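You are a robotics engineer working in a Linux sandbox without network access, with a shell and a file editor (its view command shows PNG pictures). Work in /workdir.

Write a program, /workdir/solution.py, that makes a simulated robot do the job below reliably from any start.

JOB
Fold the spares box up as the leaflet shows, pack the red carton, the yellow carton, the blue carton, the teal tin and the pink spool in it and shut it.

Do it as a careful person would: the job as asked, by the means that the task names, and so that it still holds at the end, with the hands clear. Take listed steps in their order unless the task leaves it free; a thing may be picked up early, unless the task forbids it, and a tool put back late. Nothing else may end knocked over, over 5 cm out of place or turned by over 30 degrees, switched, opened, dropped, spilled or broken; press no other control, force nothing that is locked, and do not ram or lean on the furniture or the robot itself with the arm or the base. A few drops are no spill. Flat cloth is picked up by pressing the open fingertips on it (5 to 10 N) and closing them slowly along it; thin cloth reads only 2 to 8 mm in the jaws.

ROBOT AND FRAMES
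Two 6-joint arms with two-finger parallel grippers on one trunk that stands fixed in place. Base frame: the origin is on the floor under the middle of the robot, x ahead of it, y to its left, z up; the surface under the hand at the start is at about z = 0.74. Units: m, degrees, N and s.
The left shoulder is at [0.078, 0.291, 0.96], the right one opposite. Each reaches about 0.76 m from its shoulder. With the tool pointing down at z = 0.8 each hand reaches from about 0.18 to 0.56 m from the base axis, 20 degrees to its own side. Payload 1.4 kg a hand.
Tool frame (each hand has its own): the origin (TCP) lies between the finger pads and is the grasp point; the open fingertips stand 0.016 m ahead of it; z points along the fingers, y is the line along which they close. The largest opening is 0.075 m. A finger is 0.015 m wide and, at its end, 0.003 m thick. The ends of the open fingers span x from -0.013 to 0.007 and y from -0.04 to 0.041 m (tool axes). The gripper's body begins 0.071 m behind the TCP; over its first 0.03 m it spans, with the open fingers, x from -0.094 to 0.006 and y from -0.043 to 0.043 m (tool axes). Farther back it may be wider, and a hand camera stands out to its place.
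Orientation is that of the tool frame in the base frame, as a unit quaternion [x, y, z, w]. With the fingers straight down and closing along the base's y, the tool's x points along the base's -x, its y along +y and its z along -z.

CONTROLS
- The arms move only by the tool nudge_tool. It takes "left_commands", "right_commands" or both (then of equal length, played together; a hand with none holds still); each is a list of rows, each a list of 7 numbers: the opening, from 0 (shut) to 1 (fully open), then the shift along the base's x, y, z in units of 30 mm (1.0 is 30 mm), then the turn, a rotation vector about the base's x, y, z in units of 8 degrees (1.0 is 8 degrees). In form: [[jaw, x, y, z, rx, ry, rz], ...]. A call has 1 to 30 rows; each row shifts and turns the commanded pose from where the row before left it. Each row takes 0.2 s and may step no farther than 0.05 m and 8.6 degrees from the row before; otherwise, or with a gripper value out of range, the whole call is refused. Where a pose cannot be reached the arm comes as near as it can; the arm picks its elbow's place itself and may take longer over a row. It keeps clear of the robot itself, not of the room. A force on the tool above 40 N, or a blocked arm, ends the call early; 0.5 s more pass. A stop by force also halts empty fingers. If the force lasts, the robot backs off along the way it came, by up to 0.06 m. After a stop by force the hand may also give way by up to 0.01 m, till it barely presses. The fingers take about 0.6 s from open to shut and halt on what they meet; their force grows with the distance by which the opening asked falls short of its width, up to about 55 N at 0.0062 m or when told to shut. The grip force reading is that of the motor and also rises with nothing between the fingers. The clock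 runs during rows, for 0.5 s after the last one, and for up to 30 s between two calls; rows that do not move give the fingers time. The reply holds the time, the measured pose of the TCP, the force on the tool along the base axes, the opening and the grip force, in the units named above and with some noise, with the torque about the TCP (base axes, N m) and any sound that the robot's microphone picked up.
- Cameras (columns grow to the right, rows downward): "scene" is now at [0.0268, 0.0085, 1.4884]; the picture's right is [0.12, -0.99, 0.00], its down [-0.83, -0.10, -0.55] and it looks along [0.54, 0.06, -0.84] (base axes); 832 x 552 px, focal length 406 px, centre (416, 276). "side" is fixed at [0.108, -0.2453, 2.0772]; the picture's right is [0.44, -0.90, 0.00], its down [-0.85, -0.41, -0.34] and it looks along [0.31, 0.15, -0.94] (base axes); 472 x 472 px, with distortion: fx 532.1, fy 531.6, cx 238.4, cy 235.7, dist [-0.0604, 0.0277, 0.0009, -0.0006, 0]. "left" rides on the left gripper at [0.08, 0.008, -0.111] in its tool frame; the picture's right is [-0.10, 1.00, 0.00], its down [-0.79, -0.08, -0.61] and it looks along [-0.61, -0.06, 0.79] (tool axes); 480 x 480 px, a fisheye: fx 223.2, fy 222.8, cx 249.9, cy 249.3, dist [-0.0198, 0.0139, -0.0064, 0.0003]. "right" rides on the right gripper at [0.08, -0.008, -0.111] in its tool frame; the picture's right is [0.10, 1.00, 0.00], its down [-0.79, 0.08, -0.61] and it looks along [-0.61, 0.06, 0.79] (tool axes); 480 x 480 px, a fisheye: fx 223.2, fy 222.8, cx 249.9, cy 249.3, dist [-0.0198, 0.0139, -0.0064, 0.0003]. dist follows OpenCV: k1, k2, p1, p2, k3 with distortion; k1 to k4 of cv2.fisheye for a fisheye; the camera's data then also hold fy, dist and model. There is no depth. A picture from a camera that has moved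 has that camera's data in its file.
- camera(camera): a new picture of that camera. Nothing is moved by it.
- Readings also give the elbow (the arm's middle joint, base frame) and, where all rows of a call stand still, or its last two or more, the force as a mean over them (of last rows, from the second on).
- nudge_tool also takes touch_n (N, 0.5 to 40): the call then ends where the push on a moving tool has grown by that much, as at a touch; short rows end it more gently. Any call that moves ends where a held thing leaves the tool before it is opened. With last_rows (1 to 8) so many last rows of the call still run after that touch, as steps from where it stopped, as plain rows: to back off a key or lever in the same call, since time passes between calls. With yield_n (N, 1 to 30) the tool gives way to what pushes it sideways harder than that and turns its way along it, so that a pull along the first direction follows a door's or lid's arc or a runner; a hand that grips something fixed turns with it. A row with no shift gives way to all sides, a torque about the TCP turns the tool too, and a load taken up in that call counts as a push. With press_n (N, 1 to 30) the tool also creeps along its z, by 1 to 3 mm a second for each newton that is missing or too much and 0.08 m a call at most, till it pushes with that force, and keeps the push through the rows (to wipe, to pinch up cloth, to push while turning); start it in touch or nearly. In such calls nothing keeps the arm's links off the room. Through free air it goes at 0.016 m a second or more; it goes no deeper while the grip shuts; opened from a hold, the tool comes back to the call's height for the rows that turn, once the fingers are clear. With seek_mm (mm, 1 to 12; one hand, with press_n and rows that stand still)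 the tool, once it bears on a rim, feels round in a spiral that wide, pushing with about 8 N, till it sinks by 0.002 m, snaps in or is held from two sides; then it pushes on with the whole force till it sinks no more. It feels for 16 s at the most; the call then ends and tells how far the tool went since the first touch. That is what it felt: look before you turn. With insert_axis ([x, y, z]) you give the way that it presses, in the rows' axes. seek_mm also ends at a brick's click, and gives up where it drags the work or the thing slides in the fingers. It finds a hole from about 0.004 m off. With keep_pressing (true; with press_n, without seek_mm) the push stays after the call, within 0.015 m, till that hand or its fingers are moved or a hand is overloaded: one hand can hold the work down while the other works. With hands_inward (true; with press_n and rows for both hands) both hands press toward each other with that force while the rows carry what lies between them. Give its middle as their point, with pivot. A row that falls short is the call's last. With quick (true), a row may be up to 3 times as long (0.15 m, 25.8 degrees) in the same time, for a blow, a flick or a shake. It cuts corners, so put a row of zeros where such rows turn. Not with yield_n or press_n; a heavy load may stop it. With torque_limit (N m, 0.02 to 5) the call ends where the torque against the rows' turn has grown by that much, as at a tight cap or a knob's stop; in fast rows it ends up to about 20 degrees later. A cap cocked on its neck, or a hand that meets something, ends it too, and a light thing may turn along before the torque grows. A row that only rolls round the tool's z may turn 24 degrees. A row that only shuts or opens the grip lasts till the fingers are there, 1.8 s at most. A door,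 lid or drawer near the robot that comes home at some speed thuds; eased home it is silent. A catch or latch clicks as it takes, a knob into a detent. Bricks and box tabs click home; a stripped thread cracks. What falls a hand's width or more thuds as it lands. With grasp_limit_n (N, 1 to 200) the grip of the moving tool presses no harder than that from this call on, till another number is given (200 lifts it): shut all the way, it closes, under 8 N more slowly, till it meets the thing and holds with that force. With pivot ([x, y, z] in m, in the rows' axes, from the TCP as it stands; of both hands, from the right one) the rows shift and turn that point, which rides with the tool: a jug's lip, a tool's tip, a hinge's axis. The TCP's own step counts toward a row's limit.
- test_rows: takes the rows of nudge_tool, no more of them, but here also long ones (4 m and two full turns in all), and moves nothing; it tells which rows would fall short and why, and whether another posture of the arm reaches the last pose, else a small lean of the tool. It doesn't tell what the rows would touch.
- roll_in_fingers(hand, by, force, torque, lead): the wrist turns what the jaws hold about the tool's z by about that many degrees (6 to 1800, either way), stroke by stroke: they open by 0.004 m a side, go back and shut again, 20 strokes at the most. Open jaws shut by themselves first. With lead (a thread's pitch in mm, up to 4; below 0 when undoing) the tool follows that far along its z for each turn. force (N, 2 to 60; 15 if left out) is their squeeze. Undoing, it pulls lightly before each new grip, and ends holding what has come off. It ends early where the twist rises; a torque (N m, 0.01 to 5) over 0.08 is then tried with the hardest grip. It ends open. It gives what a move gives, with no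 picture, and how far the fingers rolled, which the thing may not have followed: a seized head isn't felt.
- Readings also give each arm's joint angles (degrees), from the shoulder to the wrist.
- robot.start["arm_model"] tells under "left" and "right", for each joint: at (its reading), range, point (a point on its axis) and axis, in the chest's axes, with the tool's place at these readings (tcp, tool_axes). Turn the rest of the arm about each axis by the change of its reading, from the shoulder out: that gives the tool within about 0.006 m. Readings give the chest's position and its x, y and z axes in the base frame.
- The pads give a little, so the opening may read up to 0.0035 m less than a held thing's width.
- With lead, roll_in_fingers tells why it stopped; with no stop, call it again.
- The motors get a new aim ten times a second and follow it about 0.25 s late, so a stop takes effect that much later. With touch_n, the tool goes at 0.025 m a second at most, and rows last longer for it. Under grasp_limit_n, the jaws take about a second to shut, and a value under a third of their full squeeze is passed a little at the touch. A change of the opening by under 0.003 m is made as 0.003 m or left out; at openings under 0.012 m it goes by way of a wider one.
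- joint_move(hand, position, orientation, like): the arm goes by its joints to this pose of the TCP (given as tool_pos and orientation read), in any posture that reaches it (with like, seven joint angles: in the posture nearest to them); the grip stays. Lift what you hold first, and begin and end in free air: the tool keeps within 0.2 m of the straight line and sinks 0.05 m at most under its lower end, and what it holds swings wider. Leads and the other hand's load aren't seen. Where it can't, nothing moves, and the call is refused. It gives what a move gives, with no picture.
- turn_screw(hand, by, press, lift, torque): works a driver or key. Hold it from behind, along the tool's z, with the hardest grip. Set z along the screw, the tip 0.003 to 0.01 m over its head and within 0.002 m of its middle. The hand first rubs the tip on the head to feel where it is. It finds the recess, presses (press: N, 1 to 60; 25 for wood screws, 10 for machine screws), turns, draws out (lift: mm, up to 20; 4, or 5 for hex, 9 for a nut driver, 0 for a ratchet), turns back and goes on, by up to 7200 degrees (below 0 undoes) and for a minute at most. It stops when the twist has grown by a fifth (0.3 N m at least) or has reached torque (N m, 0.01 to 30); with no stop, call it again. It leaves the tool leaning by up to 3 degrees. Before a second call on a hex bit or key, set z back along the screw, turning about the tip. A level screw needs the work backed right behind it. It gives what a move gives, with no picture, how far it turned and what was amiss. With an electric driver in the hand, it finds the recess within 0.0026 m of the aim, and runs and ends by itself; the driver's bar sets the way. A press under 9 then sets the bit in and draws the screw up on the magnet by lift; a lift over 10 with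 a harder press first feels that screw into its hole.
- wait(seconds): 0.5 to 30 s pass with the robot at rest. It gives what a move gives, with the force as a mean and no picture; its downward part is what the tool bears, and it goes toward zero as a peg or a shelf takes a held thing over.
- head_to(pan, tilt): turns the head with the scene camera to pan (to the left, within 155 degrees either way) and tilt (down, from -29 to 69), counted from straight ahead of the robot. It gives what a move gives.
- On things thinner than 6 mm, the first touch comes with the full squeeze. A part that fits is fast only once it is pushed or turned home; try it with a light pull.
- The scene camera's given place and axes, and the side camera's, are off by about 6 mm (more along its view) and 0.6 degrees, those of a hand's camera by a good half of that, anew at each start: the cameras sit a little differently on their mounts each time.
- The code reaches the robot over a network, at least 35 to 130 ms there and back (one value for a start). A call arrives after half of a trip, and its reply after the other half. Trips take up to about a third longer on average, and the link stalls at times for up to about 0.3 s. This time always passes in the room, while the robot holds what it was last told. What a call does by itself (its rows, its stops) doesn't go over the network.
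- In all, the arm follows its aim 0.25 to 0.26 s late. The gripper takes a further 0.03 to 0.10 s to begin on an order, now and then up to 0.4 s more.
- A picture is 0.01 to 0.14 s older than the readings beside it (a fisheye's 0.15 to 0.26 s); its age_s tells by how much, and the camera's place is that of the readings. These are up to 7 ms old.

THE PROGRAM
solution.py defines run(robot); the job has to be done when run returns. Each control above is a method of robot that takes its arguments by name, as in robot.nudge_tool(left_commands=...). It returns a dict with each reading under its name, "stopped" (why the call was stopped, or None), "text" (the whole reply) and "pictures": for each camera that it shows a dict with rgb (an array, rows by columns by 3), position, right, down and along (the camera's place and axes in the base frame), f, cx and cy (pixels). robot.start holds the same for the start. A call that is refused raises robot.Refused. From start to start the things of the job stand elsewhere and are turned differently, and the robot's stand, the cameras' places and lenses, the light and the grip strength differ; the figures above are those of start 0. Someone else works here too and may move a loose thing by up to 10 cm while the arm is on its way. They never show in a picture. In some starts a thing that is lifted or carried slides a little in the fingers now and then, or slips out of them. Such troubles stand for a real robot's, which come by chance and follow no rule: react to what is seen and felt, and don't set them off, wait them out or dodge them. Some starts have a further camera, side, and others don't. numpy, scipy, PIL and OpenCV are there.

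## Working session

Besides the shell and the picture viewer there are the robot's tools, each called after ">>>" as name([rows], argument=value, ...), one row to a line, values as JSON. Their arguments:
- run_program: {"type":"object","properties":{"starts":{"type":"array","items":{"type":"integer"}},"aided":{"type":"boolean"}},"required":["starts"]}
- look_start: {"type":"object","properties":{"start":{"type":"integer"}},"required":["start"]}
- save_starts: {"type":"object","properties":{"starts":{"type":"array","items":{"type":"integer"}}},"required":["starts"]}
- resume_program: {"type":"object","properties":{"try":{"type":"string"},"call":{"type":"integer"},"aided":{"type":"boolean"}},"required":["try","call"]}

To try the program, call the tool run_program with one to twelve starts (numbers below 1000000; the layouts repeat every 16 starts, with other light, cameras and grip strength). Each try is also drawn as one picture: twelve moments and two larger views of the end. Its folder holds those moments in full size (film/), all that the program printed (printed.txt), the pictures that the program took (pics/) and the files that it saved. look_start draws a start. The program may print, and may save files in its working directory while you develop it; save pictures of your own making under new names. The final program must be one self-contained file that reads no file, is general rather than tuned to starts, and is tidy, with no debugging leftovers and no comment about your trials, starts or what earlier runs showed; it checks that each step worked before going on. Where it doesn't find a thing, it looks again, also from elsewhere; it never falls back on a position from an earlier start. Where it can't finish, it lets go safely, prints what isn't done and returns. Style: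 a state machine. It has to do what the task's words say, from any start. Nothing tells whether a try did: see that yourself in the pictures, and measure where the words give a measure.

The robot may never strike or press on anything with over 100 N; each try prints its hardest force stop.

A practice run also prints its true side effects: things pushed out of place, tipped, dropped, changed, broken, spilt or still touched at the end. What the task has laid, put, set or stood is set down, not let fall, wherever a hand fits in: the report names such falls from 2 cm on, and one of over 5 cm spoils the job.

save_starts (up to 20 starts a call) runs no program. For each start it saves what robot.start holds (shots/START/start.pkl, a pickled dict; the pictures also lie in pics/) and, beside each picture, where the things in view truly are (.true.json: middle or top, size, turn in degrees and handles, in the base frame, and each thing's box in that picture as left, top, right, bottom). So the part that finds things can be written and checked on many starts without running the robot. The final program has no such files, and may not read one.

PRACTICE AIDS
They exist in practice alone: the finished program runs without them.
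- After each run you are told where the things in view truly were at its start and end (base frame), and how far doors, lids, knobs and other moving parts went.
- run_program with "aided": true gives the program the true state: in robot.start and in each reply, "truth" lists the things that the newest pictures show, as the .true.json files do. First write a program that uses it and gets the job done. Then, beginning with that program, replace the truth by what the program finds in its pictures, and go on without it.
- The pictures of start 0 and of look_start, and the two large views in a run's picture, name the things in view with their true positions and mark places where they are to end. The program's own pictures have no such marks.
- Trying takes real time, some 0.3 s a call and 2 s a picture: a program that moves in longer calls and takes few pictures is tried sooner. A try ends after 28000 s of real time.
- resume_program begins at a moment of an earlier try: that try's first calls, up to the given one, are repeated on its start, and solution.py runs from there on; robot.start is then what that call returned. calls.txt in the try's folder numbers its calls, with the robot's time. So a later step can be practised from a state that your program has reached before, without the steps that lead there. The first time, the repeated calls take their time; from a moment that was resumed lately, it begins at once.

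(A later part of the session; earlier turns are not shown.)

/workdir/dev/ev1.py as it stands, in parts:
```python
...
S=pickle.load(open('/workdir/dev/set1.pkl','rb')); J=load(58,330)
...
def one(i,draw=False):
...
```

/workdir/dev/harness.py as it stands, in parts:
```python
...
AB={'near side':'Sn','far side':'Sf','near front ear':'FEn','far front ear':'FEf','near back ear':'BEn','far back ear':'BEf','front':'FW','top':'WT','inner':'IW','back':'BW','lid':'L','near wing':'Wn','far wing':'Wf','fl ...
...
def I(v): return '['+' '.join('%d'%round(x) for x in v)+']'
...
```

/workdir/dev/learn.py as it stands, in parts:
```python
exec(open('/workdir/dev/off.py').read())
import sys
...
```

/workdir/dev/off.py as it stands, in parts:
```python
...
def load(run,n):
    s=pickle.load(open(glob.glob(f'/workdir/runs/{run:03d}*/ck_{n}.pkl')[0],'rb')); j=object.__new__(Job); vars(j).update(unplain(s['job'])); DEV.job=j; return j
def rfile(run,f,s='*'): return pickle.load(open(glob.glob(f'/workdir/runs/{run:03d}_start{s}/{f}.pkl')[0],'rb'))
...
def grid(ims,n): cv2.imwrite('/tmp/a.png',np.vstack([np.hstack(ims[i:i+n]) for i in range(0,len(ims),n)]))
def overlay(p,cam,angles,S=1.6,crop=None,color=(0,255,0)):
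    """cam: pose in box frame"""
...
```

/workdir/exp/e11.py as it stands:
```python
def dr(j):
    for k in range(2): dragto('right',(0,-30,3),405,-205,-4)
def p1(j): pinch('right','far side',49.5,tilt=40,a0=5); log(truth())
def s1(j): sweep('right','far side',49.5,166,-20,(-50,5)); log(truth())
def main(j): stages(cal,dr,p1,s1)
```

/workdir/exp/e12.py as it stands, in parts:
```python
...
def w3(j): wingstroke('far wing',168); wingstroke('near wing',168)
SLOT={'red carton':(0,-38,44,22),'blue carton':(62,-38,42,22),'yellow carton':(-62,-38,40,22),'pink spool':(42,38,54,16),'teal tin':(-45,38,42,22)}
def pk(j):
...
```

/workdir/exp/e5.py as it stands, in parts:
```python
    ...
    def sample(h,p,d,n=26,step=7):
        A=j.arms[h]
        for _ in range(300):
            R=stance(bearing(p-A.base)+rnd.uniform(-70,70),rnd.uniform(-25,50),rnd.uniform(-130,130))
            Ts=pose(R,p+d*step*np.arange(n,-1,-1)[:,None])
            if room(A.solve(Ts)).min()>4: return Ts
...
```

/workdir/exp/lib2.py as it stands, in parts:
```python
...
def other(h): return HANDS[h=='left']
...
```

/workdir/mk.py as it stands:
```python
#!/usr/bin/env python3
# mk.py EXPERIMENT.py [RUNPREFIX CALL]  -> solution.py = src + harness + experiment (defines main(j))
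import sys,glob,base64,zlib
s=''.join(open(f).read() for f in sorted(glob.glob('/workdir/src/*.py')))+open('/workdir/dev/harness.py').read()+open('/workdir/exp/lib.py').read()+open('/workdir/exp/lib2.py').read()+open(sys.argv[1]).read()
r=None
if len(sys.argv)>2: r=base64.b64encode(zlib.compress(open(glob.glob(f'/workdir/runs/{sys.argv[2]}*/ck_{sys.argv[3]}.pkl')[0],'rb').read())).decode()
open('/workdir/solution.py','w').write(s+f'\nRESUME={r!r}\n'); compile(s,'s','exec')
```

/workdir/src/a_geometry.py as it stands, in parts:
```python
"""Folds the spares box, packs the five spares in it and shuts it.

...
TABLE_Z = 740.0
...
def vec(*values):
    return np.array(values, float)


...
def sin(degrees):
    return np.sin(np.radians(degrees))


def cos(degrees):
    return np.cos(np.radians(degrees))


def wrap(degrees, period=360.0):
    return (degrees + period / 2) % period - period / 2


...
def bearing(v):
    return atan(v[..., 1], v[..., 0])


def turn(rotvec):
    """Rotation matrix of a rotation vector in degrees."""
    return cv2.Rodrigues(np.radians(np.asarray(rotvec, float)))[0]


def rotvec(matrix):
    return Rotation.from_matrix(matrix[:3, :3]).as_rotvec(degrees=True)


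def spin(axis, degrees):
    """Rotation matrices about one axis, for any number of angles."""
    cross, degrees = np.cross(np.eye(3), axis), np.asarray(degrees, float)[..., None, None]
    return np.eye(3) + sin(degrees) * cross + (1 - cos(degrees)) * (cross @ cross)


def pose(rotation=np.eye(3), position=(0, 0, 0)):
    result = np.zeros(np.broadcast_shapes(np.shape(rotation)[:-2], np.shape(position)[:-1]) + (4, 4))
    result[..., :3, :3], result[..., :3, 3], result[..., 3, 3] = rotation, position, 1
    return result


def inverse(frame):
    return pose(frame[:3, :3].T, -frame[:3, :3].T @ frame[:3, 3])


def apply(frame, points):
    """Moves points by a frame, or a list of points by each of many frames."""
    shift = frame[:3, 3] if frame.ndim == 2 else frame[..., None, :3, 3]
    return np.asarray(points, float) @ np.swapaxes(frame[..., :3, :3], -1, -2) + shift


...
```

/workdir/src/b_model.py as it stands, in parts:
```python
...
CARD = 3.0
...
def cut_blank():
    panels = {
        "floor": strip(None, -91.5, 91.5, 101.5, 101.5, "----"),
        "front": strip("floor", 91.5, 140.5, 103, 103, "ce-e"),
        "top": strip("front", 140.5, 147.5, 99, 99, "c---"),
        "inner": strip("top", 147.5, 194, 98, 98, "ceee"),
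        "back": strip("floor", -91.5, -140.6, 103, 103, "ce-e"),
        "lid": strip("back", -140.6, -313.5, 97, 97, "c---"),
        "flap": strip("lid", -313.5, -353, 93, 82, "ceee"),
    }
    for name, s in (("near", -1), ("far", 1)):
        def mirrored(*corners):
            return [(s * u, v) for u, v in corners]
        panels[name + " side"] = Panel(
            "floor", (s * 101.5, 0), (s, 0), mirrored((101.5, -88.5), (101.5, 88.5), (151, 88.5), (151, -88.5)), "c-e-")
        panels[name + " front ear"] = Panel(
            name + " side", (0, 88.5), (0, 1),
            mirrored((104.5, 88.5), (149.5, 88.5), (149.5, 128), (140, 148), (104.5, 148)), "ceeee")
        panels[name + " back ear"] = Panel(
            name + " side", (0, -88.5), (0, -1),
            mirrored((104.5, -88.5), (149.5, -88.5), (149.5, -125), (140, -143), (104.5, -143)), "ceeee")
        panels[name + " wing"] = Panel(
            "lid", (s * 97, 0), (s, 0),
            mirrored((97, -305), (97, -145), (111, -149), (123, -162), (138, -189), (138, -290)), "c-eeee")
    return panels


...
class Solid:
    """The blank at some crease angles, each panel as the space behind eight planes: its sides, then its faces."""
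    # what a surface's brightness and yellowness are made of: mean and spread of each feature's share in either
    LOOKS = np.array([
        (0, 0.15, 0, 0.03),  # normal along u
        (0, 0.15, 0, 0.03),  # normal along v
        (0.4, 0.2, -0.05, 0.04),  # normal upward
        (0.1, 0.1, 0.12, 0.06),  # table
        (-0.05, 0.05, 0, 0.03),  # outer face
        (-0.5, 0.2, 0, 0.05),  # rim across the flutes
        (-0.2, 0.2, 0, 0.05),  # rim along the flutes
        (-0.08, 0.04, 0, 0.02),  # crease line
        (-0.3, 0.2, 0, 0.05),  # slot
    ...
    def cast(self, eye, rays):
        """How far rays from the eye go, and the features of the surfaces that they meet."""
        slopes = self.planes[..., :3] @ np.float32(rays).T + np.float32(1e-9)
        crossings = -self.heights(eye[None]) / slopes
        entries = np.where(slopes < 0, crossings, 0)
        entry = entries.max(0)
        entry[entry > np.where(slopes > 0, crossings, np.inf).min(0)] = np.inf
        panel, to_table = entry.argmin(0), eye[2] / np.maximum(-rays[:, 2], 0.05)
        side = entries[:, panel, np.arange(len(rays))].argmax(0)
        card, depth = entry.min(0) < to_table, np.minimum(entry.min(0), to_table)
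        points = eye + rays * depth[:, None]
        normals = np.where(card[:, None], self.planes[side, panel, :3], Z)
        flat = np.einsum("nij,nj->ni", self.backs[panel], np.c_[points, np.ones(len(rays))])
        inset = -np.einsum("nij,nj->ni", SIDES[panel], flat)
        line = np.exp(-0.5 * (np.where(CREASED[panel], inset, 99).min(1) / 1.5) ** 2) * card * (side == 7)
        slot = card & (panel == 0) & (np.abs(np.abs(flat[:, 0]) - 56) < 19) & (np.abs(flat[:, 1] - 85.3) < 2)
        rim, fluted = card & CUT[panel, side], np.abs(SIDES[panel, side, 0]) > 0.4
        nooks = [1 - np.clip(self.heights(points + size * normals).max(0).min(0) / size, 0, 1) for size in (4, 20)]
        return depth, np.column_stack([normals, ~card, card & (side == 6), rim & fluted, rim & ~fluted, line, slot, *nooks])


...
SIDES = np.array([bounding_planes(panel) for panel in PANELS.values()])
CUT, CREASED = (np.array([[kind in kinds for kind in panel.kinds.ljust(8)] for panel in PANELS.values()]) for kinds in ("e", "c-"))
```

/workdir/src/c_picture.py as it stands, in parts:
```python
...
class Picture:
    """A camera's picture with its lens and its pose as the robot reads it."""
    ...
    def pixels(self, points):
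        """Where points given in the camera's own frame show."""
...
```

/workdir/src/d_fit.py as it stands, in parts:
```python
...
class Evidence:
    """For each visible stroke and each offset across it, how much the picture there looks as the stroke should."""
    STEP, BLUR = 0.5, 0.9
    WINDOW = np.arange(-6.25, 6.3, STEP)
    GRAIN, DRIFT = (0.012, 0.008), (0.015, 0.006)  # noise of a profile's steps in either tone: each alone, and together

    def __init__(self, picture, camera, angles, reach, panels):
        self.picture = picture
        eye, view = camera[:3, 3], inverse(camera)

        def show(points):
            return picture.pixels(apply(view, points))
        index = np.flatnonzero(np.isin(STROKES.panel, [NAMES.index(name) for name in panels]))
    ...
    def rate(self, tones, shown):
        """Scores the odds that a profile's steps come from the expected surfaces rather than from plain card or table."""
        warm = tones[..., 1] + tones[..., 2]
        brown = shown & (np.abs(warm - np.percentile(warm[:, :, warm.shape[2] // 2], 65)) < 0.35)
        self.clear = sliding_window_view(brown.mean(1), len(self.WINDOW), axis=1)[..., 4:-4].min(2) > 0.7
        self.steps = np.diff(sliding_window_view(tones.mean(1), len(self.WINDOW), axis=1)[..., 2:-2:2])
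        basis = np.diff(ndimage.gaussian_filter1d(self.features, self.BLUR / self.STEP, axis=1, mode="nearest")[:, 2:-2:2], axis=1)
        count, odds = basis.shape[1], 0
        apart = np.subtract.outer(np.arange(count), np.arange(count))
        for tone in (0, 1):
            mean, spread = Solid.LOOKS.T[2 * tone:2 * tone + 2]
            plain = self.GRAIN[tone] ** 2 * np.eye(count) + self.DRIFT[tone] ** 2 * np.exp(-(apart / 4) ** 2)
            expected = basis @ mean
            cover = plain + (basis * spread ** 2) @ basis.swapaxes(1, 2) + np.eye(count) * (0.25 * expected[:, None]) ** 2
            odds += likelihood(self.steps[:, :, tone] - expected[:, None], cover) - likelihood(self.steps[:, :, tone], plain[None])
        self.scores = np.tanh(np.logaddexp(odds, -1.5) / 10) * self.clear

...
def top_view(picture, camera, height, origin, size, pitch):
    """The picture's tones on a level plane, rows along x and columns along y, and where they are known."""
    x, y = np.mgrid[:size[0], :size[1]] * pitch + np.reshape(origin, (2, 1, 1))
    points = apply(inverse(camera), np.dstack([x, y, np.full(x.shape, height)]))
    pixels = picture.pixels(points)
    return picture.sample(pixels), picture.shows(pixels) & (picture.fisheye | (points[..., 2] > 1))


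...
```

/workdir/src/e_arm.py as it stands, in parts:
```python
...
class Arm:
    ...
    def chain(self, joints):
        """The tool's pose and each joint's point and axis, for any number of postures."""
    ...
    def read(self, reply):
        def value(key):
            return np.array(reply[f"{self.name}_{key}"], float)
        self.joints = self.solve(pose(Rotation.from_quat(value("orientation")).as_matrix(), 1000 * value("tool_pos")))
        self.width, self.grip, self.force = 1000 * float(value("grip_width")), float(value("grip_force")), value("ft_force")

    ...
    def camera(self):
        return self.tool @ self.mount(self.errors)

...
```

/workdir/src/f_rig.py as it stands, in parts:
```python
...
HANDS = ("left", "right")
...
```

```bash
cd /workdir && python3 - <<'E'
s=open('src/b_model.py').read()
i=s.index('        (0, 0.15, 0, 0.03),  # normal along u'); k=s.index('    ])',i)
s=s[:i]+'''        (0, 0.2, 0, 0.06),  # normal along u
        (0, 0.2, 0, 0.06),  # normal along v
        (0.3, 0.12, -0.05, 0.04),  # normal upward
        (0.03, 0.12, 0.08, 0.06),  # table
        (-0.16, 0.15, 0.03, 0.03),  # outer face
        (-0.26, 0.13, 0.04, 0.06),  # cut rim
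        (-0.06, 0.05, 0.01, 0.02),  # crease line
        (-0.24, 0.17, 0.05, 0.02),  # slot
        (-0.12, 0.12, 0, 0.04),  # narrow nook
        (-0.1, 0.2, 0, 0.03),  # wide nook
'''+s[k:]
s=s.replace('''        rim, fluted = card & CUT[panel, side], np.abs(SIDES[panel, side, 0]) > 0.4\n''','').replace('rim & fluted, rim & ~fluted','card & CUT[panel, side]')
s=s.replace('(151,','(150.4,').replace('(149.5,','(148.7,').replace('(140, 148)','(139, 148)').replace('(140, -143)','(138, -143.7)').replace('(104.5, -143)','(104.5, -143.7)').replace('(123, -162), (138, -189), (138, -290)','(122, -162), (137, -189), (137, -290)').replace('93, 82','93, 80').replace('147.5, 194,','147.5, 195,')
open('src/b_model.py','w').write(s)
s=open('src/d_fit.py').read().replace('(0.25 * expected','(0.5 * expected').replace('(0.012, 0.008), (0.015, 0.006)','(0.012, 0.007), (0.013, 0.005)'); open('src/d_fit.py','w').write(s)
E
./mk.py exp/e12.py; export OMP_NUM_THREADS=1 OPENBLAS_NUM_THREADS=1; for u in both scene; do python3 dev/ev1.py $u; done
cat > dev/show1.py <<'E'
import sys
ids=list(map(int,sys.argv[2:])); sys.argv=[0,sys.argv[1],'/dev/null',1]
exec(open('/workdir/dev/ev1.py').read())
ims=[]
for i in ids:
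    f=one(i,True); print(i,S[i]['id'],' '.join('%s %.0f(%.0f%s)'%(AB[n],f.angles[n],v,'?'*(n not in S[i]['fresh'])) for n,v in S[i]['ang'].items() if abs(v-f.angles[n])>4))
    ims+=[cv2.resize(overlay(p,c,f.angles,1.6 if p.fisheye else 2.8),None,fx=.55,fy=.55,interpolation=cv2.INTER_AREA) for p,c in zip(f.pictures,f.cameras)]
grid(ims,4)
E
```

```text
bias [8.1 0.6 0.3] p50 [0.5 0.4 0.2] p90 [1.3 1.  0.5] max [ 3.9 15.6  3. ] match 186.0 share 0.89 t 0.31
worst [(111, 63, 2, 15), (87, 59, 6, 2), (99, 60, 8, 2), (115, 63, 21, 2), (109, 62, 23, 2)]
side    179 bias -0.1 [1.  2.  3.3] told 0.7 [ 9 54 48 38]
ear     333 bias -0.1 [1.3 3.1 7.2] told 1.0 [ 54  50 115 124]
front$  6 bias 0.3 [2.2 6.7 8.1] told 0.6 [63 47 48 58]
inner   9 bias -1.5 [ 1.8  4.  11.6] told 2.3 [63 62 47 45]
back$   53 bias -0.4 [1.  1.8 3.8] told 0.7 [111 131  87 118]
lid     50 bias 0.4 [0.6 1.8 3.8] told 1.0 [131 111  87 106]
wing    62 bias -2.2 [2.5 4.9 8.7] told 1.7 [115 124 135 135]
flap    43 bias -1.3 [1.9 3.2 6.6] told 1.0 [124  87 111 127]
bias [8.1 0.6 0.3] p50 [0.5 0.3 0.2] p90 [1.3 1.1 0.5] max [26.3 11.6  4.3] match 92.0 share 0.96 t 0.18
worst [(116, 63, 26, 26), (136, 69, 3, 20), (115, 63, 21, 12), (111, 63, 2, 11), (135, 67, 7, 9)]
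side    179 bias -0.7 [1.3 2.4 4.8] told 1.2 [87 83 76 59]
ear     333 bias -0.8 [ 2.4  5.3 11.8] told 1.6 [ 87  95 115 124]
front$  6 bias 1.2 [1.6 3.3 4.9] told 1.3 [47 57 58 46]
inner   9 bias 0.0 [2.  4.5 6.4] told 5.7 [46 63 47 56]
back$   53 bias -1.2 [1.4 3.4 8.8] told 1.7 [136 135 115  99]
lid     50 bias 1.0 [1.5 2.8 8.8] told 1.8 [136 135  87  99]
wing    62 bias -2.2 [ 2.8  4.6 12.1] told 2.5 [ 95 115 124 135]
flap    43 bias -0.6 [ 2.9  5.9 11.4] told 3.4 [112 136  87 103]
```

```bash
cd /workdir; python3 dev/show1.py both 54 115 63 111
```

```text
54 (43, 9) Sn 69(88) FEn -32(-40) BEn 74(86?)
115 (63, 21) Wn 76(89)
63 (44, 13) FW 32(40) IW 31(15) FEn 88(84) FEf 76(85?)
111 (63, 2) BW 16(5) L 20(16) Fl 149(156) Sn 83(90) BEn 78(86) Wn 85(89) BEf 78(86?) Wf 84(90)
```

View /tmp/a.png

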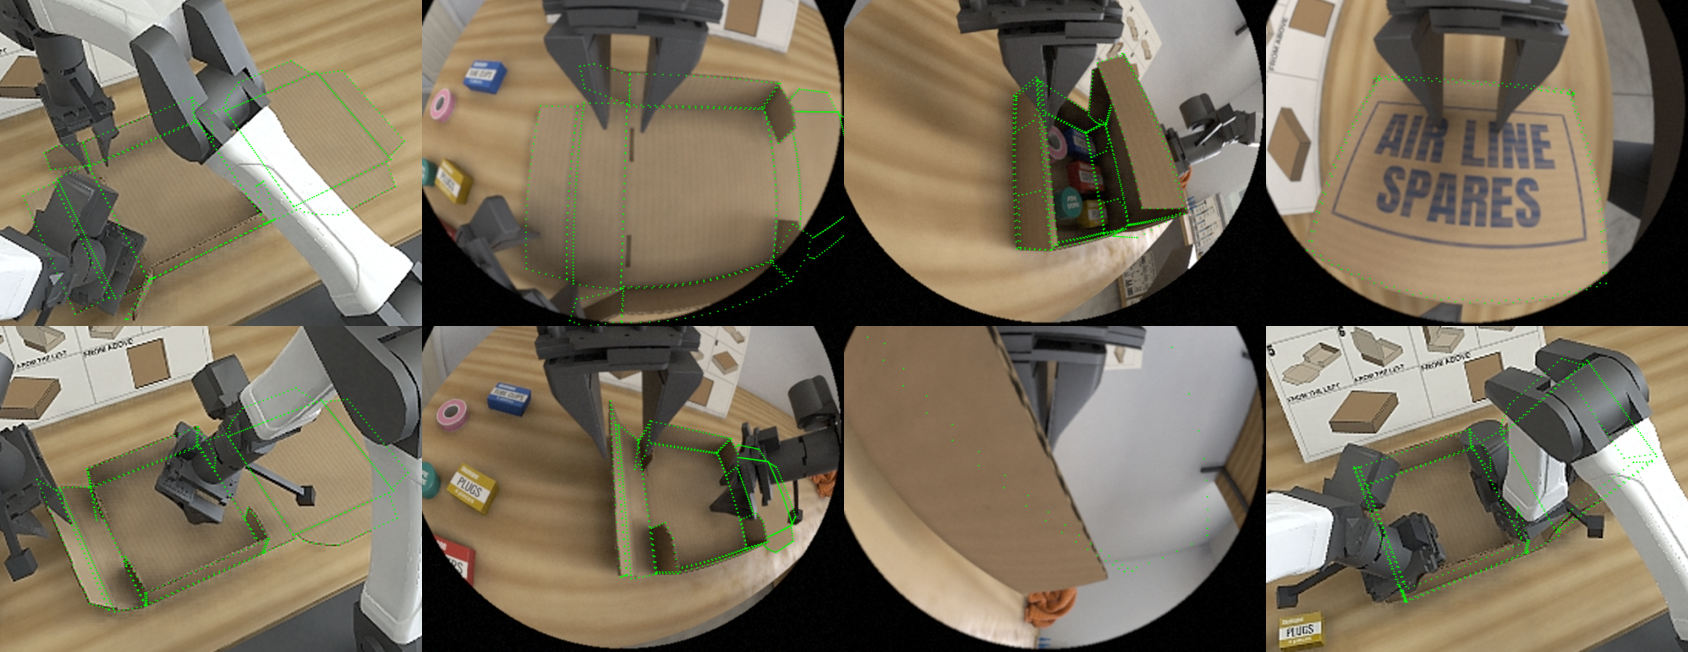

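```bash
cd /workdir && ls shots/0 shots/0/pics; cat > dev/t33.py <<'E'
exec(open('/workdir/dev/off.py').read())
import json
ims=[]
for n in range(16):
    s=pickle.load(open(f'/workdir/shots/{n}/start.pkl','rb')); p=Picture(s['pictures']['scene'])
    x,y=np.mgrid[900:50:-3.,500:-750:-3.]; px=p.pixels(apply(inverse(p.pose),np.dstack([x,y,0*x+740]))); im=np.ascontiguousarray(p.sample(px,p.rgb)[...,::-1]); cv2.putText(im,str(n),(3,14),0,.5,(0,255,255)); ims.append(im)
    T={t['name']:t for f in glob.glob(f'/workdir/shots/{n}/pics/*.true.json') for t in (lambda d:d if isinstance(d,list) else d['things'])(json.load(open(f)))}
    print(n,*[I(1000*np.array(T[k]['centre'][:2]))+'%d'%wrap(T[k]['yaw']+o,180) if k in T else '-' for k,o in (('spares box',0),('box leaflet',90),('red carton',90),('yellow carton',90),('blue carton',90),('teal tin',90),('pink spool',90))])
    pickle.dump(T,open(f'/workdir/shots/{n}/T.pkl','wb'))
grid(ims,4)
E
python3 dev/t33.py
```

```text
shots/0:
pics
start.pkl

shots/0/pics:
000_left.json
000_left.png
000_left.true.json
000_right.json
000_right.png
000_right.true.json
000_scene.json
000_scene.png
000_scene.true.json
000_side.json
000_side.png
000_side.true.json
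0 [514 -141]-2 - [420 109]-3 [506 129]-1 [632 176]-15 [469 219]3 [538 212]-7
1 [468 -151]1 - [320 160]24 [444 179]13 [558 137]25 [356 261]25 [491 278]28
2 [495 -96]5 - [392 190]18 [468 182]-14 [556 165]-35 [440 273]1 [574 274]-20
3 [398 -147]-13 - [271 109]0 [364 141]10 [513 90]-18 [359 225]-27 [440 189]-32
4 [488 -106]4 - [311 168]27 [435 168]14 [580 209]8 [385 277]-8 [479 255]8
5 [452 -274]-5 - [325 64]27 [418 35]2 [536 47]-2 [414 126]-20 [499 175]5
6 [450 -100]-10 - [325 161]1 [414 178]-13 [528 202]-6 [364 268]-10 [458 274]-3
7 [334 -203]-13 - [244 22]-34 [354 28]16 [465 59]0 [328 123]11 [402 114]-1
8 [494 -167]-14 - [358 141]13 [459 153]4 [556 129]29 [435 221]7 [554 216]-7
9 [452 -171]-11 - [330 105]13 [480 120]13 [570 95]4 [419 197]30 [508 221]-4
10 [389 -111]-14 - [270 180]12 [358 161]-2 [455 184]14 [292 279]-28 [375 255]9
11 [439 -161]1 - [283 110]-1 [372 90]-15 [527 86]-7 [365 164]-7 [477 172]-10
12 [499 -279]-16 - [364 -8]-19 [509 46]-20 [609 -11]9 [421 96]-29 [546 124]-9
13 [452 -198]-12 - [317 130]13 [456 123]1 [563 90]-19 [412 198]17 [490 212]-10
14 [348 -234]-1 - [229 63]-9 [339 69]-7 [427 86]-15 [272 161]-27 [360 175]3
15 [413 -247]-10 - [326 74]6 [417 90]22 [488 55]-2 [322 175]10 [418 175]7
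```

View /tmp/a.png

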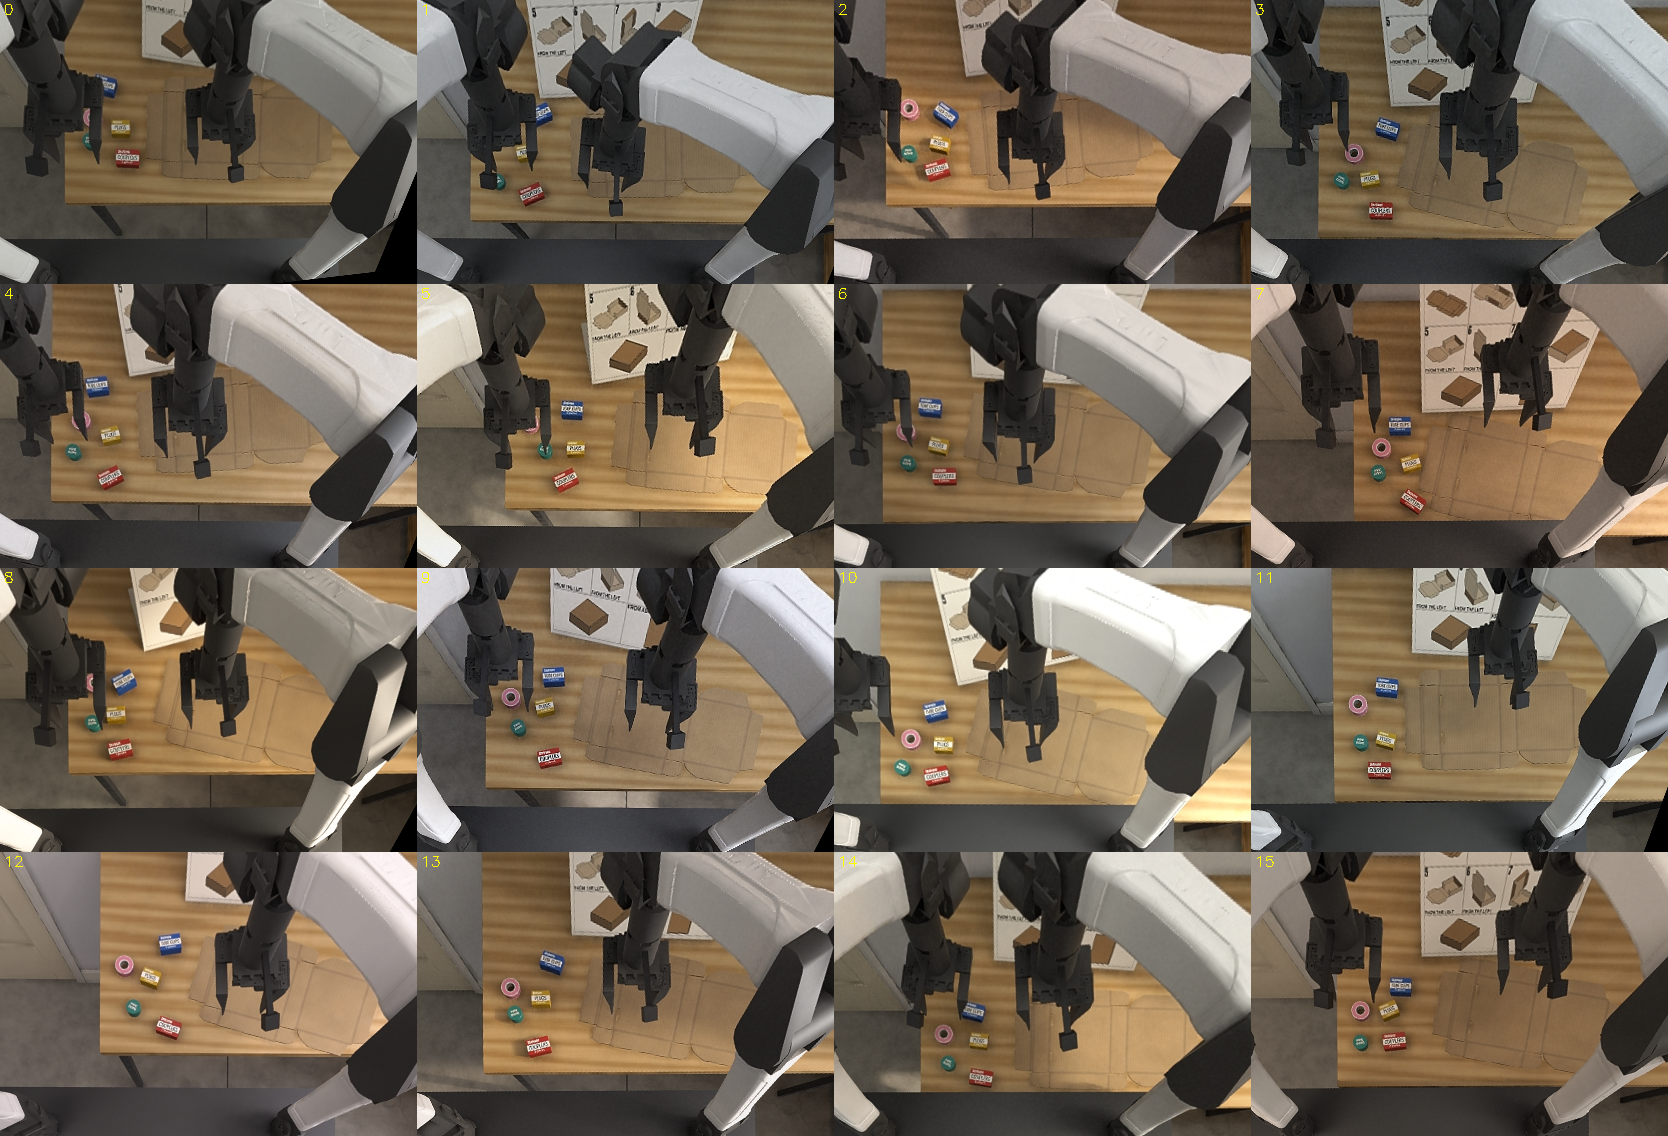

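```bash
cd /workdir && cat > dev/t34.py <<'E'
exec(open('/workdir/dev/off.py').read())
np.set_printoptions(precision=2)
for run,s in ((37,11),(37,22),(37,43),(53,1),(53,3),(66,11),(62,11)):
    tr=rfile(run,'trace',s)
    for h in HANDS:
        D=[];E=[];q=None
        for hh,aims,j,F in tr:
            if hh!=h: continue
            if q is None: q=aims[0]
            for a in aims: q=np.clip(q,a-.6,a+.6)
            if not np.any(F) and np.abs(j-aims[-1]).max()<3: D.append((aims[-1]-q)/.6); E.append(j-aims[-1])
            q=j
        D=np.array(D);E=np.array(E)
        if len(D)<10: continue
        r=[least_squares(lambda x:x[0]-x[1]*D[:,k]-E[:,k],[0,0],loss='soft_l1',f_scale=.1) for k in range(6)]
        print(run,s,h[0],len(D),'bias',np.array([x.x[0] for x in r]),'lag',np.array([x.x[1] for x in r]),'res',np.array([np.median(np.abs(x.fun)) for x in r]))
E
python3 dev/t34.py
```

```text
37 11 l 48 bias [-0.04  0.21 -0.16 -0.03  0.01 -0.1 ] lag [0.09 0.32 0.11 0.18 0.19 0.17] res [0.06 0.13 0.22 0.17 0.08 0.13]
37 11 r 47 bias [-0.04 -0.09  0.15 -0.08 -0.02 -0.15] lag [0.1  0.3  0.21 0.12 0.15 0.18] res [0.07 0.1  0.17 0.13 0.08 0.11]
37 22 l 47 bias [ 0.07  0.03  0.02  0.   -0.02  0.05] lag [0.1  0.32 0.12 0.12 0.16 0.13] res [0.04 0.11 0.22 0.19 0.12 0.08]
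37 22 r 47 bias [-0.04  0.09 -0.03 -0.05  0.02  0.05] lag [0.09 0.27 0.14 0.12 0.16 0.12] res [0.06 0.13 0.13 0.11 0.1  0.07]
37 43 l 48 bias [-0.01 -0.04  0.12 -0.04 -0.03 -0.01] lag [0.11 0.29 0.15 0.1  0.15 0.12] res [0.06 0.17 0.24 0.22 0.09 0.09]
37 43 r 47 bias [ 0.05  0.12 -0.09  0.07  0.03 -0.01] lag [0.12 0.26 0.15 0.13 0.17 0.17] res [0.1  0.11 0.18 0.24 0.1  0.12]
53 1 l 18 bias [-0.01  0.08 -0.15  0.16 -0.07 -0.06] lag [0.14 0.38 0.25 0.21 0.23 0.08] res [0.09 0.12 0.23 0.15 0.14 0.09]
53 1 r 34 bias [-0.02 -0.24  0.42 -0.24  0.02  0.05] lag [0.02 0.41 0.29 0.18 0.15 0.12] res [0.07 0.13 0.28 0.21 0.08 0.09]
53 3 l 18 bias [-0.05 -0.06  0.07  0.04  0.01 -0.03] lag [0.08 0.31 0.26 0.23 0.2  0.11] res [0.1  0.11 0.32 0.19 0.09 0.1 ]
53 3 r 33 bias [ 0.04 -0.15  0.27 -0.22 -0.01 -0.  ] lag [0.09 0.22 0.11 0.18 0.07 0.15] res [0.14 0.17 0.36 0.26 0.09 0.17]
66 11 l 50 bias [-0.66  0.4  -0.36  0.11 -0.03 -0.66] lag [0.13 0.4  0.17 0.25 0.35 0.19] res [0.17 0.41 0.7  0.41 0.13 0.24]
66 11 r 13 bias [ 0.17 -0.66  0.43 -0.37  0.53  1.  ] lag [ 0.34  0.23  0.26 -0.08  0.13  0.04] res [0.07 0.17 0.24 0.44 0.14 0.23]
62 11 l 47 bias [-0.4   0.49 -0.66  0.37  0.03 -0.42] lag [ 0.24  0.42 -0.22 -0.    0.28  0.25] res [0.13 0.3  0.72 0.42 0.09 0.18]
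62 11 r 27 bias [-0.06 -0.79  0.56 -0.34  0.22  0.57] lag [0.24 0.16 0.14 0.25 0.17 0.07] res [0.18 0.17 0.1  0.2  0.34 0.27]
```

```bash
cd /workdir && cat > dev/t35.py <<'E'
exec(open('/workdir/dev/off.py').read())
J=load(58,330); LAG=vec(.1,.3,.2,.15,.15,.15)
for run in (20,29,42,43,44,46,52,58,59,62,66):
    tr=rfile(run,'trace'); t=''
    for h in HANDS:
        E=[];q=None; A=J.arms[h]
        for hh,aims,j,F in tr:
            if hh!=h: continue
            if q is None: q=aims[0]
            for a in aims: q=np.clip(q,a-LAG,a+LAG)
            a,b=A.chain(q)[0],A.chain(j)[0]
            if not np.any(F) and np.abs(j-aims[-1]).max()<3: E.append(np.r_[(b-a)[:3,3],rotvec(b@inverse(a))])
        if E: t+=' %s%d %s'%(h[0],len(E),np.median(E,0))
    print(run,t,sum(1 for c in rfile(run,'calls') if c[3].get('stopped')))
print({c[3]['stopped'][:150] for r in (44,59,62,66) for c in rfile(r,'calls') if c[3].get('stopped')})
E
python3 dev/t35.py
```

```text
Traceback (most recent call last):
  File "/workdir/dev/t35.py", line 14, in <module>
    print(run,t,sum(1 for c in rfile(run,'calls') if c[3].get('stopped')))
                               ~~~~~^^^^^^^^^^^^^
  File "<string>", line 8, in rfile
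IndexError: list index out of range
```

```bash
cd /workdir && sed -i "s/for run in (20,29,/for run in (29,/" dev/t35.py; python3 dev/t35.py; grep -h "!" runs/0[456]*/log.txt | sed -E 's/[0-9.]+/N/g' | cut -c1-200 | sort | uniq -c | sort -rn | head
```

```text
29  l2 [-0.6  0.1 -0.1  0.   0.   0. ] r15 [-0.4  0.5 -0.4 -0.  -0.   0.1] 0
42  l8 [-0.7 -0.  -0.4  0.2 -0.   0.1] r16 [-0.3  0.6 -1.  -0.  -0.  -0.1] 0
43  l29 [-1.  -0.3 -0.3  0.1 -0.1  0.1] r56 [-1.1  1.6 -1.5 -0.  -0.2  0.1] 0
44  l25 [-0.4 -0.1 -0.7  0.1  0.1  0.1] r38 [-1.5  1.  -1.1 -0.  -0.1  0.1] 0
46  l5 [ 0.5 -1.3 -0.6 -0.2 -0.  -0. ] r2 [-3.  -0.3 -1.9 -0.1 -0.1 -0.3] 1
52  r11 [-0.6 -1.3  1.8  0.1 -0.5 -0.4] 0
58  l4 [-1.6 -2.  -3.3  0.5  0.4 -0.1] r11 [-0.3 -1.1  0.9 -0.6 -0.3 -0.5] 0
59  l1 [ 0.3 -2.3  0.6  0.4  0.1 -0.1] r30 [-1.  -1.   1.2 -0.6  0.2 -0.4] 0
62  l47 [-4.1 -3.6 -2.6  0.3  0.6 -0.1] r27 [-1.1 -0.1  0.5 -0.2 -0.3 -0.6] 0
66  l50 [-4.8 -4.6 -2.4  0.3  0.6 -0.1] r13 [-0.5 -0.2  1.3 -0.4 -0.  -0.8] 0
set()
      2    ! N []
      2    ! N ['the left forearm leant on something, up to N N']
      2    ! N ['stopped in row N (left hand): the held thing left the tool; the commanded pose is now the measured one']
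      1    ! N ['stopped in row N (right hand): the force on the tool passed its limit at N N (the readings are from after the stop); the commanded pose is now the me']
      1    ! N ['stopped in row N (right hand): the force on the tool passed its limit at N N (the readings are from after the stop); the commanded pose is now the m']
      1    ! N ['left hand out of reach, approached as far as the arm can: row N (row N: the arm would meet the other arm; short by N m and N degrees)']
      1    ! N ['heard: crack']
      1    ! N ['heard: click, click']
      1    ! N ["right hand out of reach, approached as far as the arm can: row N (row N: the arm would meet the robot's body; short by N m and N degrees)"]
```

```bash
cd /workdir
grep -E "pinch|sweep" exp/e11.py | cut -c1-200; ./lg 053 | grep -E "==| p[0-9]+ |look|top|lost|Error|Trouble" | sed -E 's/ (BE.|FE.)=-?[0-9]+//g; s/R\[[^]]*\] //; s/box.*//; s/ [FB]E.*//; s/look.*\]//' | tr '\n' '|' | cut -c1-2600
```

```text
def p1(j): pinch('right','far side',49.5,tilt=40,a0=5); log(truth())
def s1(j): sweep('right','far side',49.5,166,-20,(-50,5)); log(truth())
== 053_start1|   |   |79 p10 F[3 1 21] w47.5 g10 Sf=14 |   lost at 16|   Sf 3(0)|CHECKPOINT 84 p1 t=164|100 top F[2 0 26] w45.2 g0  |   Sf -2(0)|sweep:1083 < s1:1162 < stages:870 < main:1163 AssertionError('sweep failed')|== 053_start13|   |   |79 p10 F[5 0 20] w50.2 g12 Sf=14 |81 p23 F[5 0 20] w49.6 g9 Sf=27 |   lost at 31|   Sf 8(9)|CHECKPOINT 86 p1 t=160|101 top F[7 0 22] w45.3 g0 Sf=161 |   Sf 94(91)|== 053_start3|   |   |78 p10 F[4 1 21] w49.3 g8 Sf=14 |80 p23 F[4 0 21] w48.2 g10 Sf=26 |82 p40 F[4 0 20] w34.9 g0 Sf=13 |   lost at 40|   Sf 10(12)|CHECKPOINT 86 p1 t=162|101 top F[5 1 24] w45.0 g1 Sf=161 |   Sf 94(91)|== 053_start6|   |   |79 p10 F[4 1 21] w50.2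 g14 Sf=15 |81 p23 F[5 0 21] w49.4 g9 Sf=28 |   ! 82 ['stopped in row 7 (right hand): the force on the tool passed its limit at 40 N (the readings are from after the stop); the commanded pose is now the me']|play:729 < play:825 < move:693 < go:853 < pinch:1032 < p1:1161 < stages:870 < main:1163 Trouble('stopped in row 7 (right hand): the force on the tool passed its limit at 40 N (the readings are from after the stop); the commanded pose is now the measured one')|
```

```bash
cd /workdir && cat > dev/t36.py <<'E'
exec(open('/workdir/dev/off.py').read())
np.set_printoptions(precision=2)
from collections import defaultdict
C=defaultdict(list); ims=[]
for n in range(16):
    s=pickle.load(open(f'/workdir/shots/{n}/start.pkl','rb')); T=pickle.load(open(f'/workdir/shots/{n}/T.pkl','rb'))
    for c in ('scene','left'):
        p=Picture(s['pictures'][c]); b=1000*np.array(T['spares box']['centre'])
        t,k=top_view(p,p.pose,740,b[:2]+(-150,150),(60,50),5.); t=t[k]; w=t[:,1]+t[:,2]; wood=np.median(t[np.abs(w-np.percentile(w,75))<.2],0); C['wood',c].append(wood); C['woodsd',c].append(t[np.abs(w-np.percentile(w,75))<.3].std(0))
        for name,d in (('red carton',(0,0,1)),('yellow carton',(0,1,-1)),('blue carton',(0,-1,-.3)),('teal tin',(0,0,-1)),('pink spool',(1,-1,1.5))):
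            if name not in T: continue
            q=1000*np.array(T[name]['centre']); t,k=top_view(p,p.pose,760,q[:2]-30,(30,30),2.); t=t.reshape(-1,3)-wood; v=t@vec(*d); C[name,c].append(np.median(t[v>np.percentile(v,75)],0))
            if n in (2,11,12) and c=='left' or n==12:
                x,y=np.mgrid[50:-50:-.8,50:-50:-.8]; ims.append(p.sample(p.pixels(apply(inverse(p.pose),np.dstack([x+q[0],y+q[1],0*x+760]))),p.rgb)[...,::-1])
for k in sorted(C): print(k,np.median(C[k],0),np.percentile(C[k],80,0)-np.percentile(C[k],20,0))
grid(ims,10)
E
python3 dev/t36.py
```

```text
('blue carton', 'left') [-0.16 -0.98 -0.45] [0.8  0.45 0.25]
('blue carton', 'scene') [-0.48 -1.22 -0.61] [0.37 0.12 0.11]
('pink spool', 'left') [ 0.26 -0.37  0.17] [0.09 0.03 0.09]
('pink spool', 'scene') [ 0.24 -0.38  0.2 ] [0.12 0.04 0.15]
('red carton', 'left') [-0.32  0.13  0.57] [0.28 0.14 0.24]
('red carton', 'scene') [-0.51  0.21  0.79] [0.15 0.11 0.13]
('teal tin', 'left') [-0.25 -0.69 -0.8 ] [0.16 0.09 0.09]
('teal tin', 'scene') [-0.29 -0.69 -0.82] [0.12 0.07 0.11]
('wood', 'left') [4.66 0.5  0.24] [0.15 0.08 0.04]
('wood', 'scene') [4.66 0.51 0.24] [0.18 0.12 0.07]
('woodsd', 'left') [0.17 0.08 0.05] [0.05 0.01 0.01]
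('woodsd', 'scene') [0.16 0.08 0.04] [0.04 0.01 0.01]
('yellow carton', 'left') [-0.14  0.61  0.01] [0.48 0.32 0.06]
('yellow carton', 'scene') [-0.2   0.66  0.02] [0.26 0.27 0.04]
```

View /tmp/a.png

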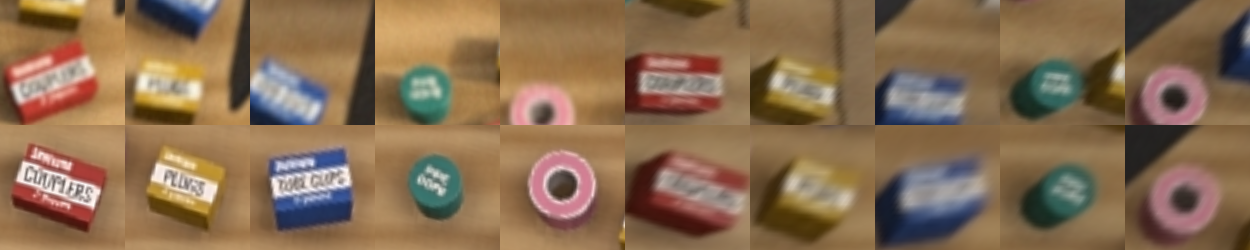

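```bash
cd /workdir && ls runs/069_start11/pics | head -12; ls runs/053_start13/pics | wc -l; ls runs/053_start13/pics | tail -4; cat runs/069_start11/pics/$(ls runs/069_start11/pics | grep json | tail -1) | tr -d ' \n' | cut -c1-400; echo; tail -3 runs/069_start11/calls.txt
mkdir -p new && cp src/a_geometry.py src/b_model.py src/c_picture.py src/d_fit.py src/e_arm.py new/ && mv src src_old2 && mv new src && cat > src/d_spares.py <<'E'
# ---------------------------------------------------------------- the spares and the table

class Spare:
    """A thing to be packed: its size, its hue as against the wood's, and its slot on the box's floor."""

    def __init__(self, size, hue, slot):
        self.size, self.hue, self.slot = vec(*size), vec(*hue), vec(*slot, CARD)
        self.round = size[0] == size[1]

    def corners(self, size):
        """Corners in its own frame, whose origin is the middle of its foot and whose x runs along it."""
        around = np.arange(0, 360, 15) if self.round else np.arange(45, 360, 90)
        ring = np.c_[cos(around), sin(around)] / cos(around[0]) * size[:2] / 2
        return np.array([(*point, z) for point in ring for z in (0, size[2])])


SPARES = {
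    "red carton": Spare((66, 44, 22), (0.2, 0.75), (0, 33)),
    "yellow carton": Spare((52, 40, 22), (0.62, 0.02), (-59, 33)),
    "blue carton": Spare((62, 42, 22), (-1.2, -0.6), (60, 33)),
    "teal tin": Spare((42, 42, 22), (-0.69, -0.82), (-42, -42)),
    "pink spool": Spare((54, 54, 16), (-0.38, 0.2), (36, -42)),
}
GREY = vec(-0.45, -0.22)


class Sighting:
    """Where a spare lies, with its size as it lies and by how much its outline missed the picture's."""

    def __init__(self, frame, size, misfit=0.0):
        self.frame, self.size, self.misfit = frame, size, misfit


def wood_hue(tones):
    warm = tones[:, 1] + tones[:, 2]
    return np.median(tones[np.abs(warm - np.percentile(warm, 75)) < 0.15], axis=0)[1:]


def find_spare(name, picture, camera, around, radius):
    """Fits a spare's outline to the patch of its colour near a place; None where there is no such patch."""
    spare, pitch, eye = SPARES[name], 1 + radius / 500, camera[:3, 3]
    level, origin = TABLE_Z + spare.size[2], np.asarray(around)[:2] - radius
    tones, known = top_view(picture, camera, level, origin, [int(2 * radius / pitch)] * 2, pitch)
    if known.mean() < 0.2:
        return None
    hues = cv2.GaussianBlur(tones, (0, 0), 1)[..., 1:] - wood_hue(tones[known])
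    rivals = [other.hue for other in SPARES.values() if other is not spare] + [GREY * share for share in (0, 0.5, 1.1)]
    mask = known & (np.linalg.norm(hues[..., None, :] - [spare.hue, *rivals], axis=-1).argmin(-1) == 0)
    mask = ndimage.binary_opening(mask, iterations=2)
    labels, _ = ndimage.label(ndimage.maximum_filter(mask, int(22 / pitch)))
    directions = spin(Z, np.arange(0, 360, 10))[:, :2, 0].T
    length, width, height = spare.size
    found = []
    for label in np.flatnonzero(np.bincount(labels[mask], minlength=1) * pitch ** 2 > 350):
        points = origin + pitch * np.argwhere(mask & (labels == label))
        extents = (points @ directions).max(0)
        for size in [spare.size] + [vec(length, height, width), vec(width, height, length)] * (not spare.round):
            def misfit(x):
                rays = apply(pose(turn(Z * x[2]), (*x[:2], TABLE_Z)), spare.corners(size)) - eye
                return ((eye + rays * (level - eye[2]) / rays[:, 2:])[:, :2] @ directions).max(0) - extents
            for yaw in (30, 90, 150)[:1 if spare.round else 3]:
                fit = least_squares(misfit, [*points.mean(0), yaw], max_nfev=20)
                frame = pose(turn(Z * fit.x[2]), (*fit.x[:2], TABLE_Z))
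                found.append(Sighting(frame, size, fit.fun.std() + 0.4 * abs(fit.fun.mean()) + 1.5 * (size[2] > height)))
    return min((sighting for sighting in found if sighting.misfit < 5), key=lambda sighting: sighting.misfit, default=None)


class Table:
    """The table's front edge, and how far each place is from what stands behind the blank (the leaflet leans back)."""
    ORIGIN, PITCH, SIZE, LEAN = vec(100, -800), 4.0, (220, 330), 25

    def __init__(self, picture, camera, box):
        tones, known = top_view(picture, camera, TABLE_Z, self.ORIGIN, self.SIZE, self.PITCH)
        places = self.ORIGIN + self.PITCH * np.dstack(np.indices(self.SIZE))
        ahead, aside = np.moveaxis(places - box[:2, 3], -1, 0)
        warm = cv2.GaussianBlur(tones[..., 1] + tones[..., 2], (0, 0), 1)
        strange = warm < wood_hue(tones[known & (np.abs(ahead) < 180) & (np.abs(aside) < 350)]).sum() + 0.55 * GREY.sum()
        strange = ndimage.binary_opening(strange & known, np.ones((3, 3)))
        self.edge = np.median(np.where(strange & (ahead < 0), places[..., 0], self.ORIGIN[0]).max(0)[np.abs(aside[0]) < 150])
        labels, _ = ndimage.label(strange & (ahead > 120) & (np.abs(aside) < 340))
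        standing = (labels > 0) & (np.bincount(labels.ravel())[labels] * self.PITCH ** 2 > 12000)
        standing[-1] = True
        self.distance = self.PITCH * (ndimage.distance_transform_edt(~standing) - ndimage.distance_transform_edt(standing))
        self.distance = ndimage.gaussian_filter(self.distance, 1.5)

    def gap(self, points):
        cells = np.moveaxis((points[..., :2] - self.ORIGIN) / self.PITCH, -1, 0)
        level = ndimage.map_coordinates(self.distance, cells, order=1, mode="nearest")
        return level * cos(self.LEAN) + (points[..., 2] - TABLE_Z) * sin(self.LEAN)


E
cat > dev/t37.py <<'E'
import glob,pickle,time
exec(''.join(open(f).read() for f in sorted(glob.glob('/workdir/src/[a-e]*.py'))))
np.set_printoptions(precision=1,suppress=True)
for n in range(16):
    s=pickle.load(open(f'/workdir/shots/{n}/start.pkl','rb')); T=pickle.load(open(f'/workdir/shots/{n}/T.pkl','rb')); p=Picture(s['pictures']['scene']); t=time.time(); o=[]
    for name in SPARES:
        f=find_spare(name,p,p.pose,(420,0),400)
        o.append('-' if not f else '%d,%d,%d m%.1f%s'%(*(f.frame[:2,3]-1000*np.array(T[name]['centre'][:2])),wrap(bearing(f.frame[:3,0])-T[name]['yaw'],180)*('carton' in name),f.misfit,'!'*int(f.size[2]>22)))
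    b=pose(position=1000*np.array(T['spares box']['centre'])); tb=Table(p,p.pose,b)
    print(n,' | '.join(o),'%.1fs'%(time.time()-t),'edge',b[0,3]-tb.edge)
E
python3 dev/t37.py
```

```text
614_scene.json
614_scene.png
621_left.json
621_left.png
623_left.json
623_left.png
626_left.json
626_left.png
631_left.json
631_left.png
632_scene.json
632_scene.png
80
129_scene.json
129_scene.png
130_right.json
130_right.png
{"position":[0.0193,-0.0317,1.4876],"right":[-0.4356,-0.9002,0.0],"down":[-0.759,0.3673,-0.5376],"along":[0.4839,-0.2341,-0.8432],"f":387.3,"cx":416.0,"cy":276.0,"age_s":0.051}

551 1272.2 s wait
552 1272.3 s camera
553 1272.4 s camera
0 - | - | - | - | - 0.7s edge 2.0
1 - | - | - | - | - 0.6s edge 4.0
2 - | - | - | -7,-2,0 m3.4 | -8,-1,0 m2.8 0.6s edge 3.0
3 -6,0,0 m1.3 | - | - | -5,0,0 m1.8 | -6,0,0 m1.5 0.6s edge 218.0
4 - | - | - | 4,-2,0 m3.4 | 3,-3,0 m4.5 0.7s edge 4.0
5 -18,-10,1 m1.9 | - | - | -19,-11,0 m3.2 | - 0.7s edge 280.0
6 - | - | - | -6,4,0 m3.8 | -10,7,0 m4.8 0.7s edge 2.0
7 - | 2,-6,-1 m1.2 | - | 1,-6,0 m2.2 | 1,-6,0 m1.8 0.7s edge 146.0
8 - | - | - | -6,-2,0 m2.1 | - 0.6s edge 254.0
9 -4,-3,0 m1.9 | - | - | -2,-3,0 m2.2 | -3,-5,0 m1.6 0.7s edge 268.0
10 - | - | - | 4,10,0 m3.6 | 6,10,0 m1.4 0.7s edge 201.0
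11 - | - | - | 7,4,0 m2.0 | 6,4,0 m1.5 0.7s edge 247.0
12 - | - | - | 6,2,0 m2.7 | 6,1,0 m1.4 0.6s edge 283.0
13 - | - | - | -3,4,0 m2.2 | -3,4,0 m1.5 0.7s edge 228.0
14 - | - | - | -8,-5,0 m2.7 | -10,-6,0 m1.9 0.7s edge 172.0
15 - | - | - | 2,-5,0 m2.5 | 0,-5,0 m1.9 0.6s edge 221.0
```

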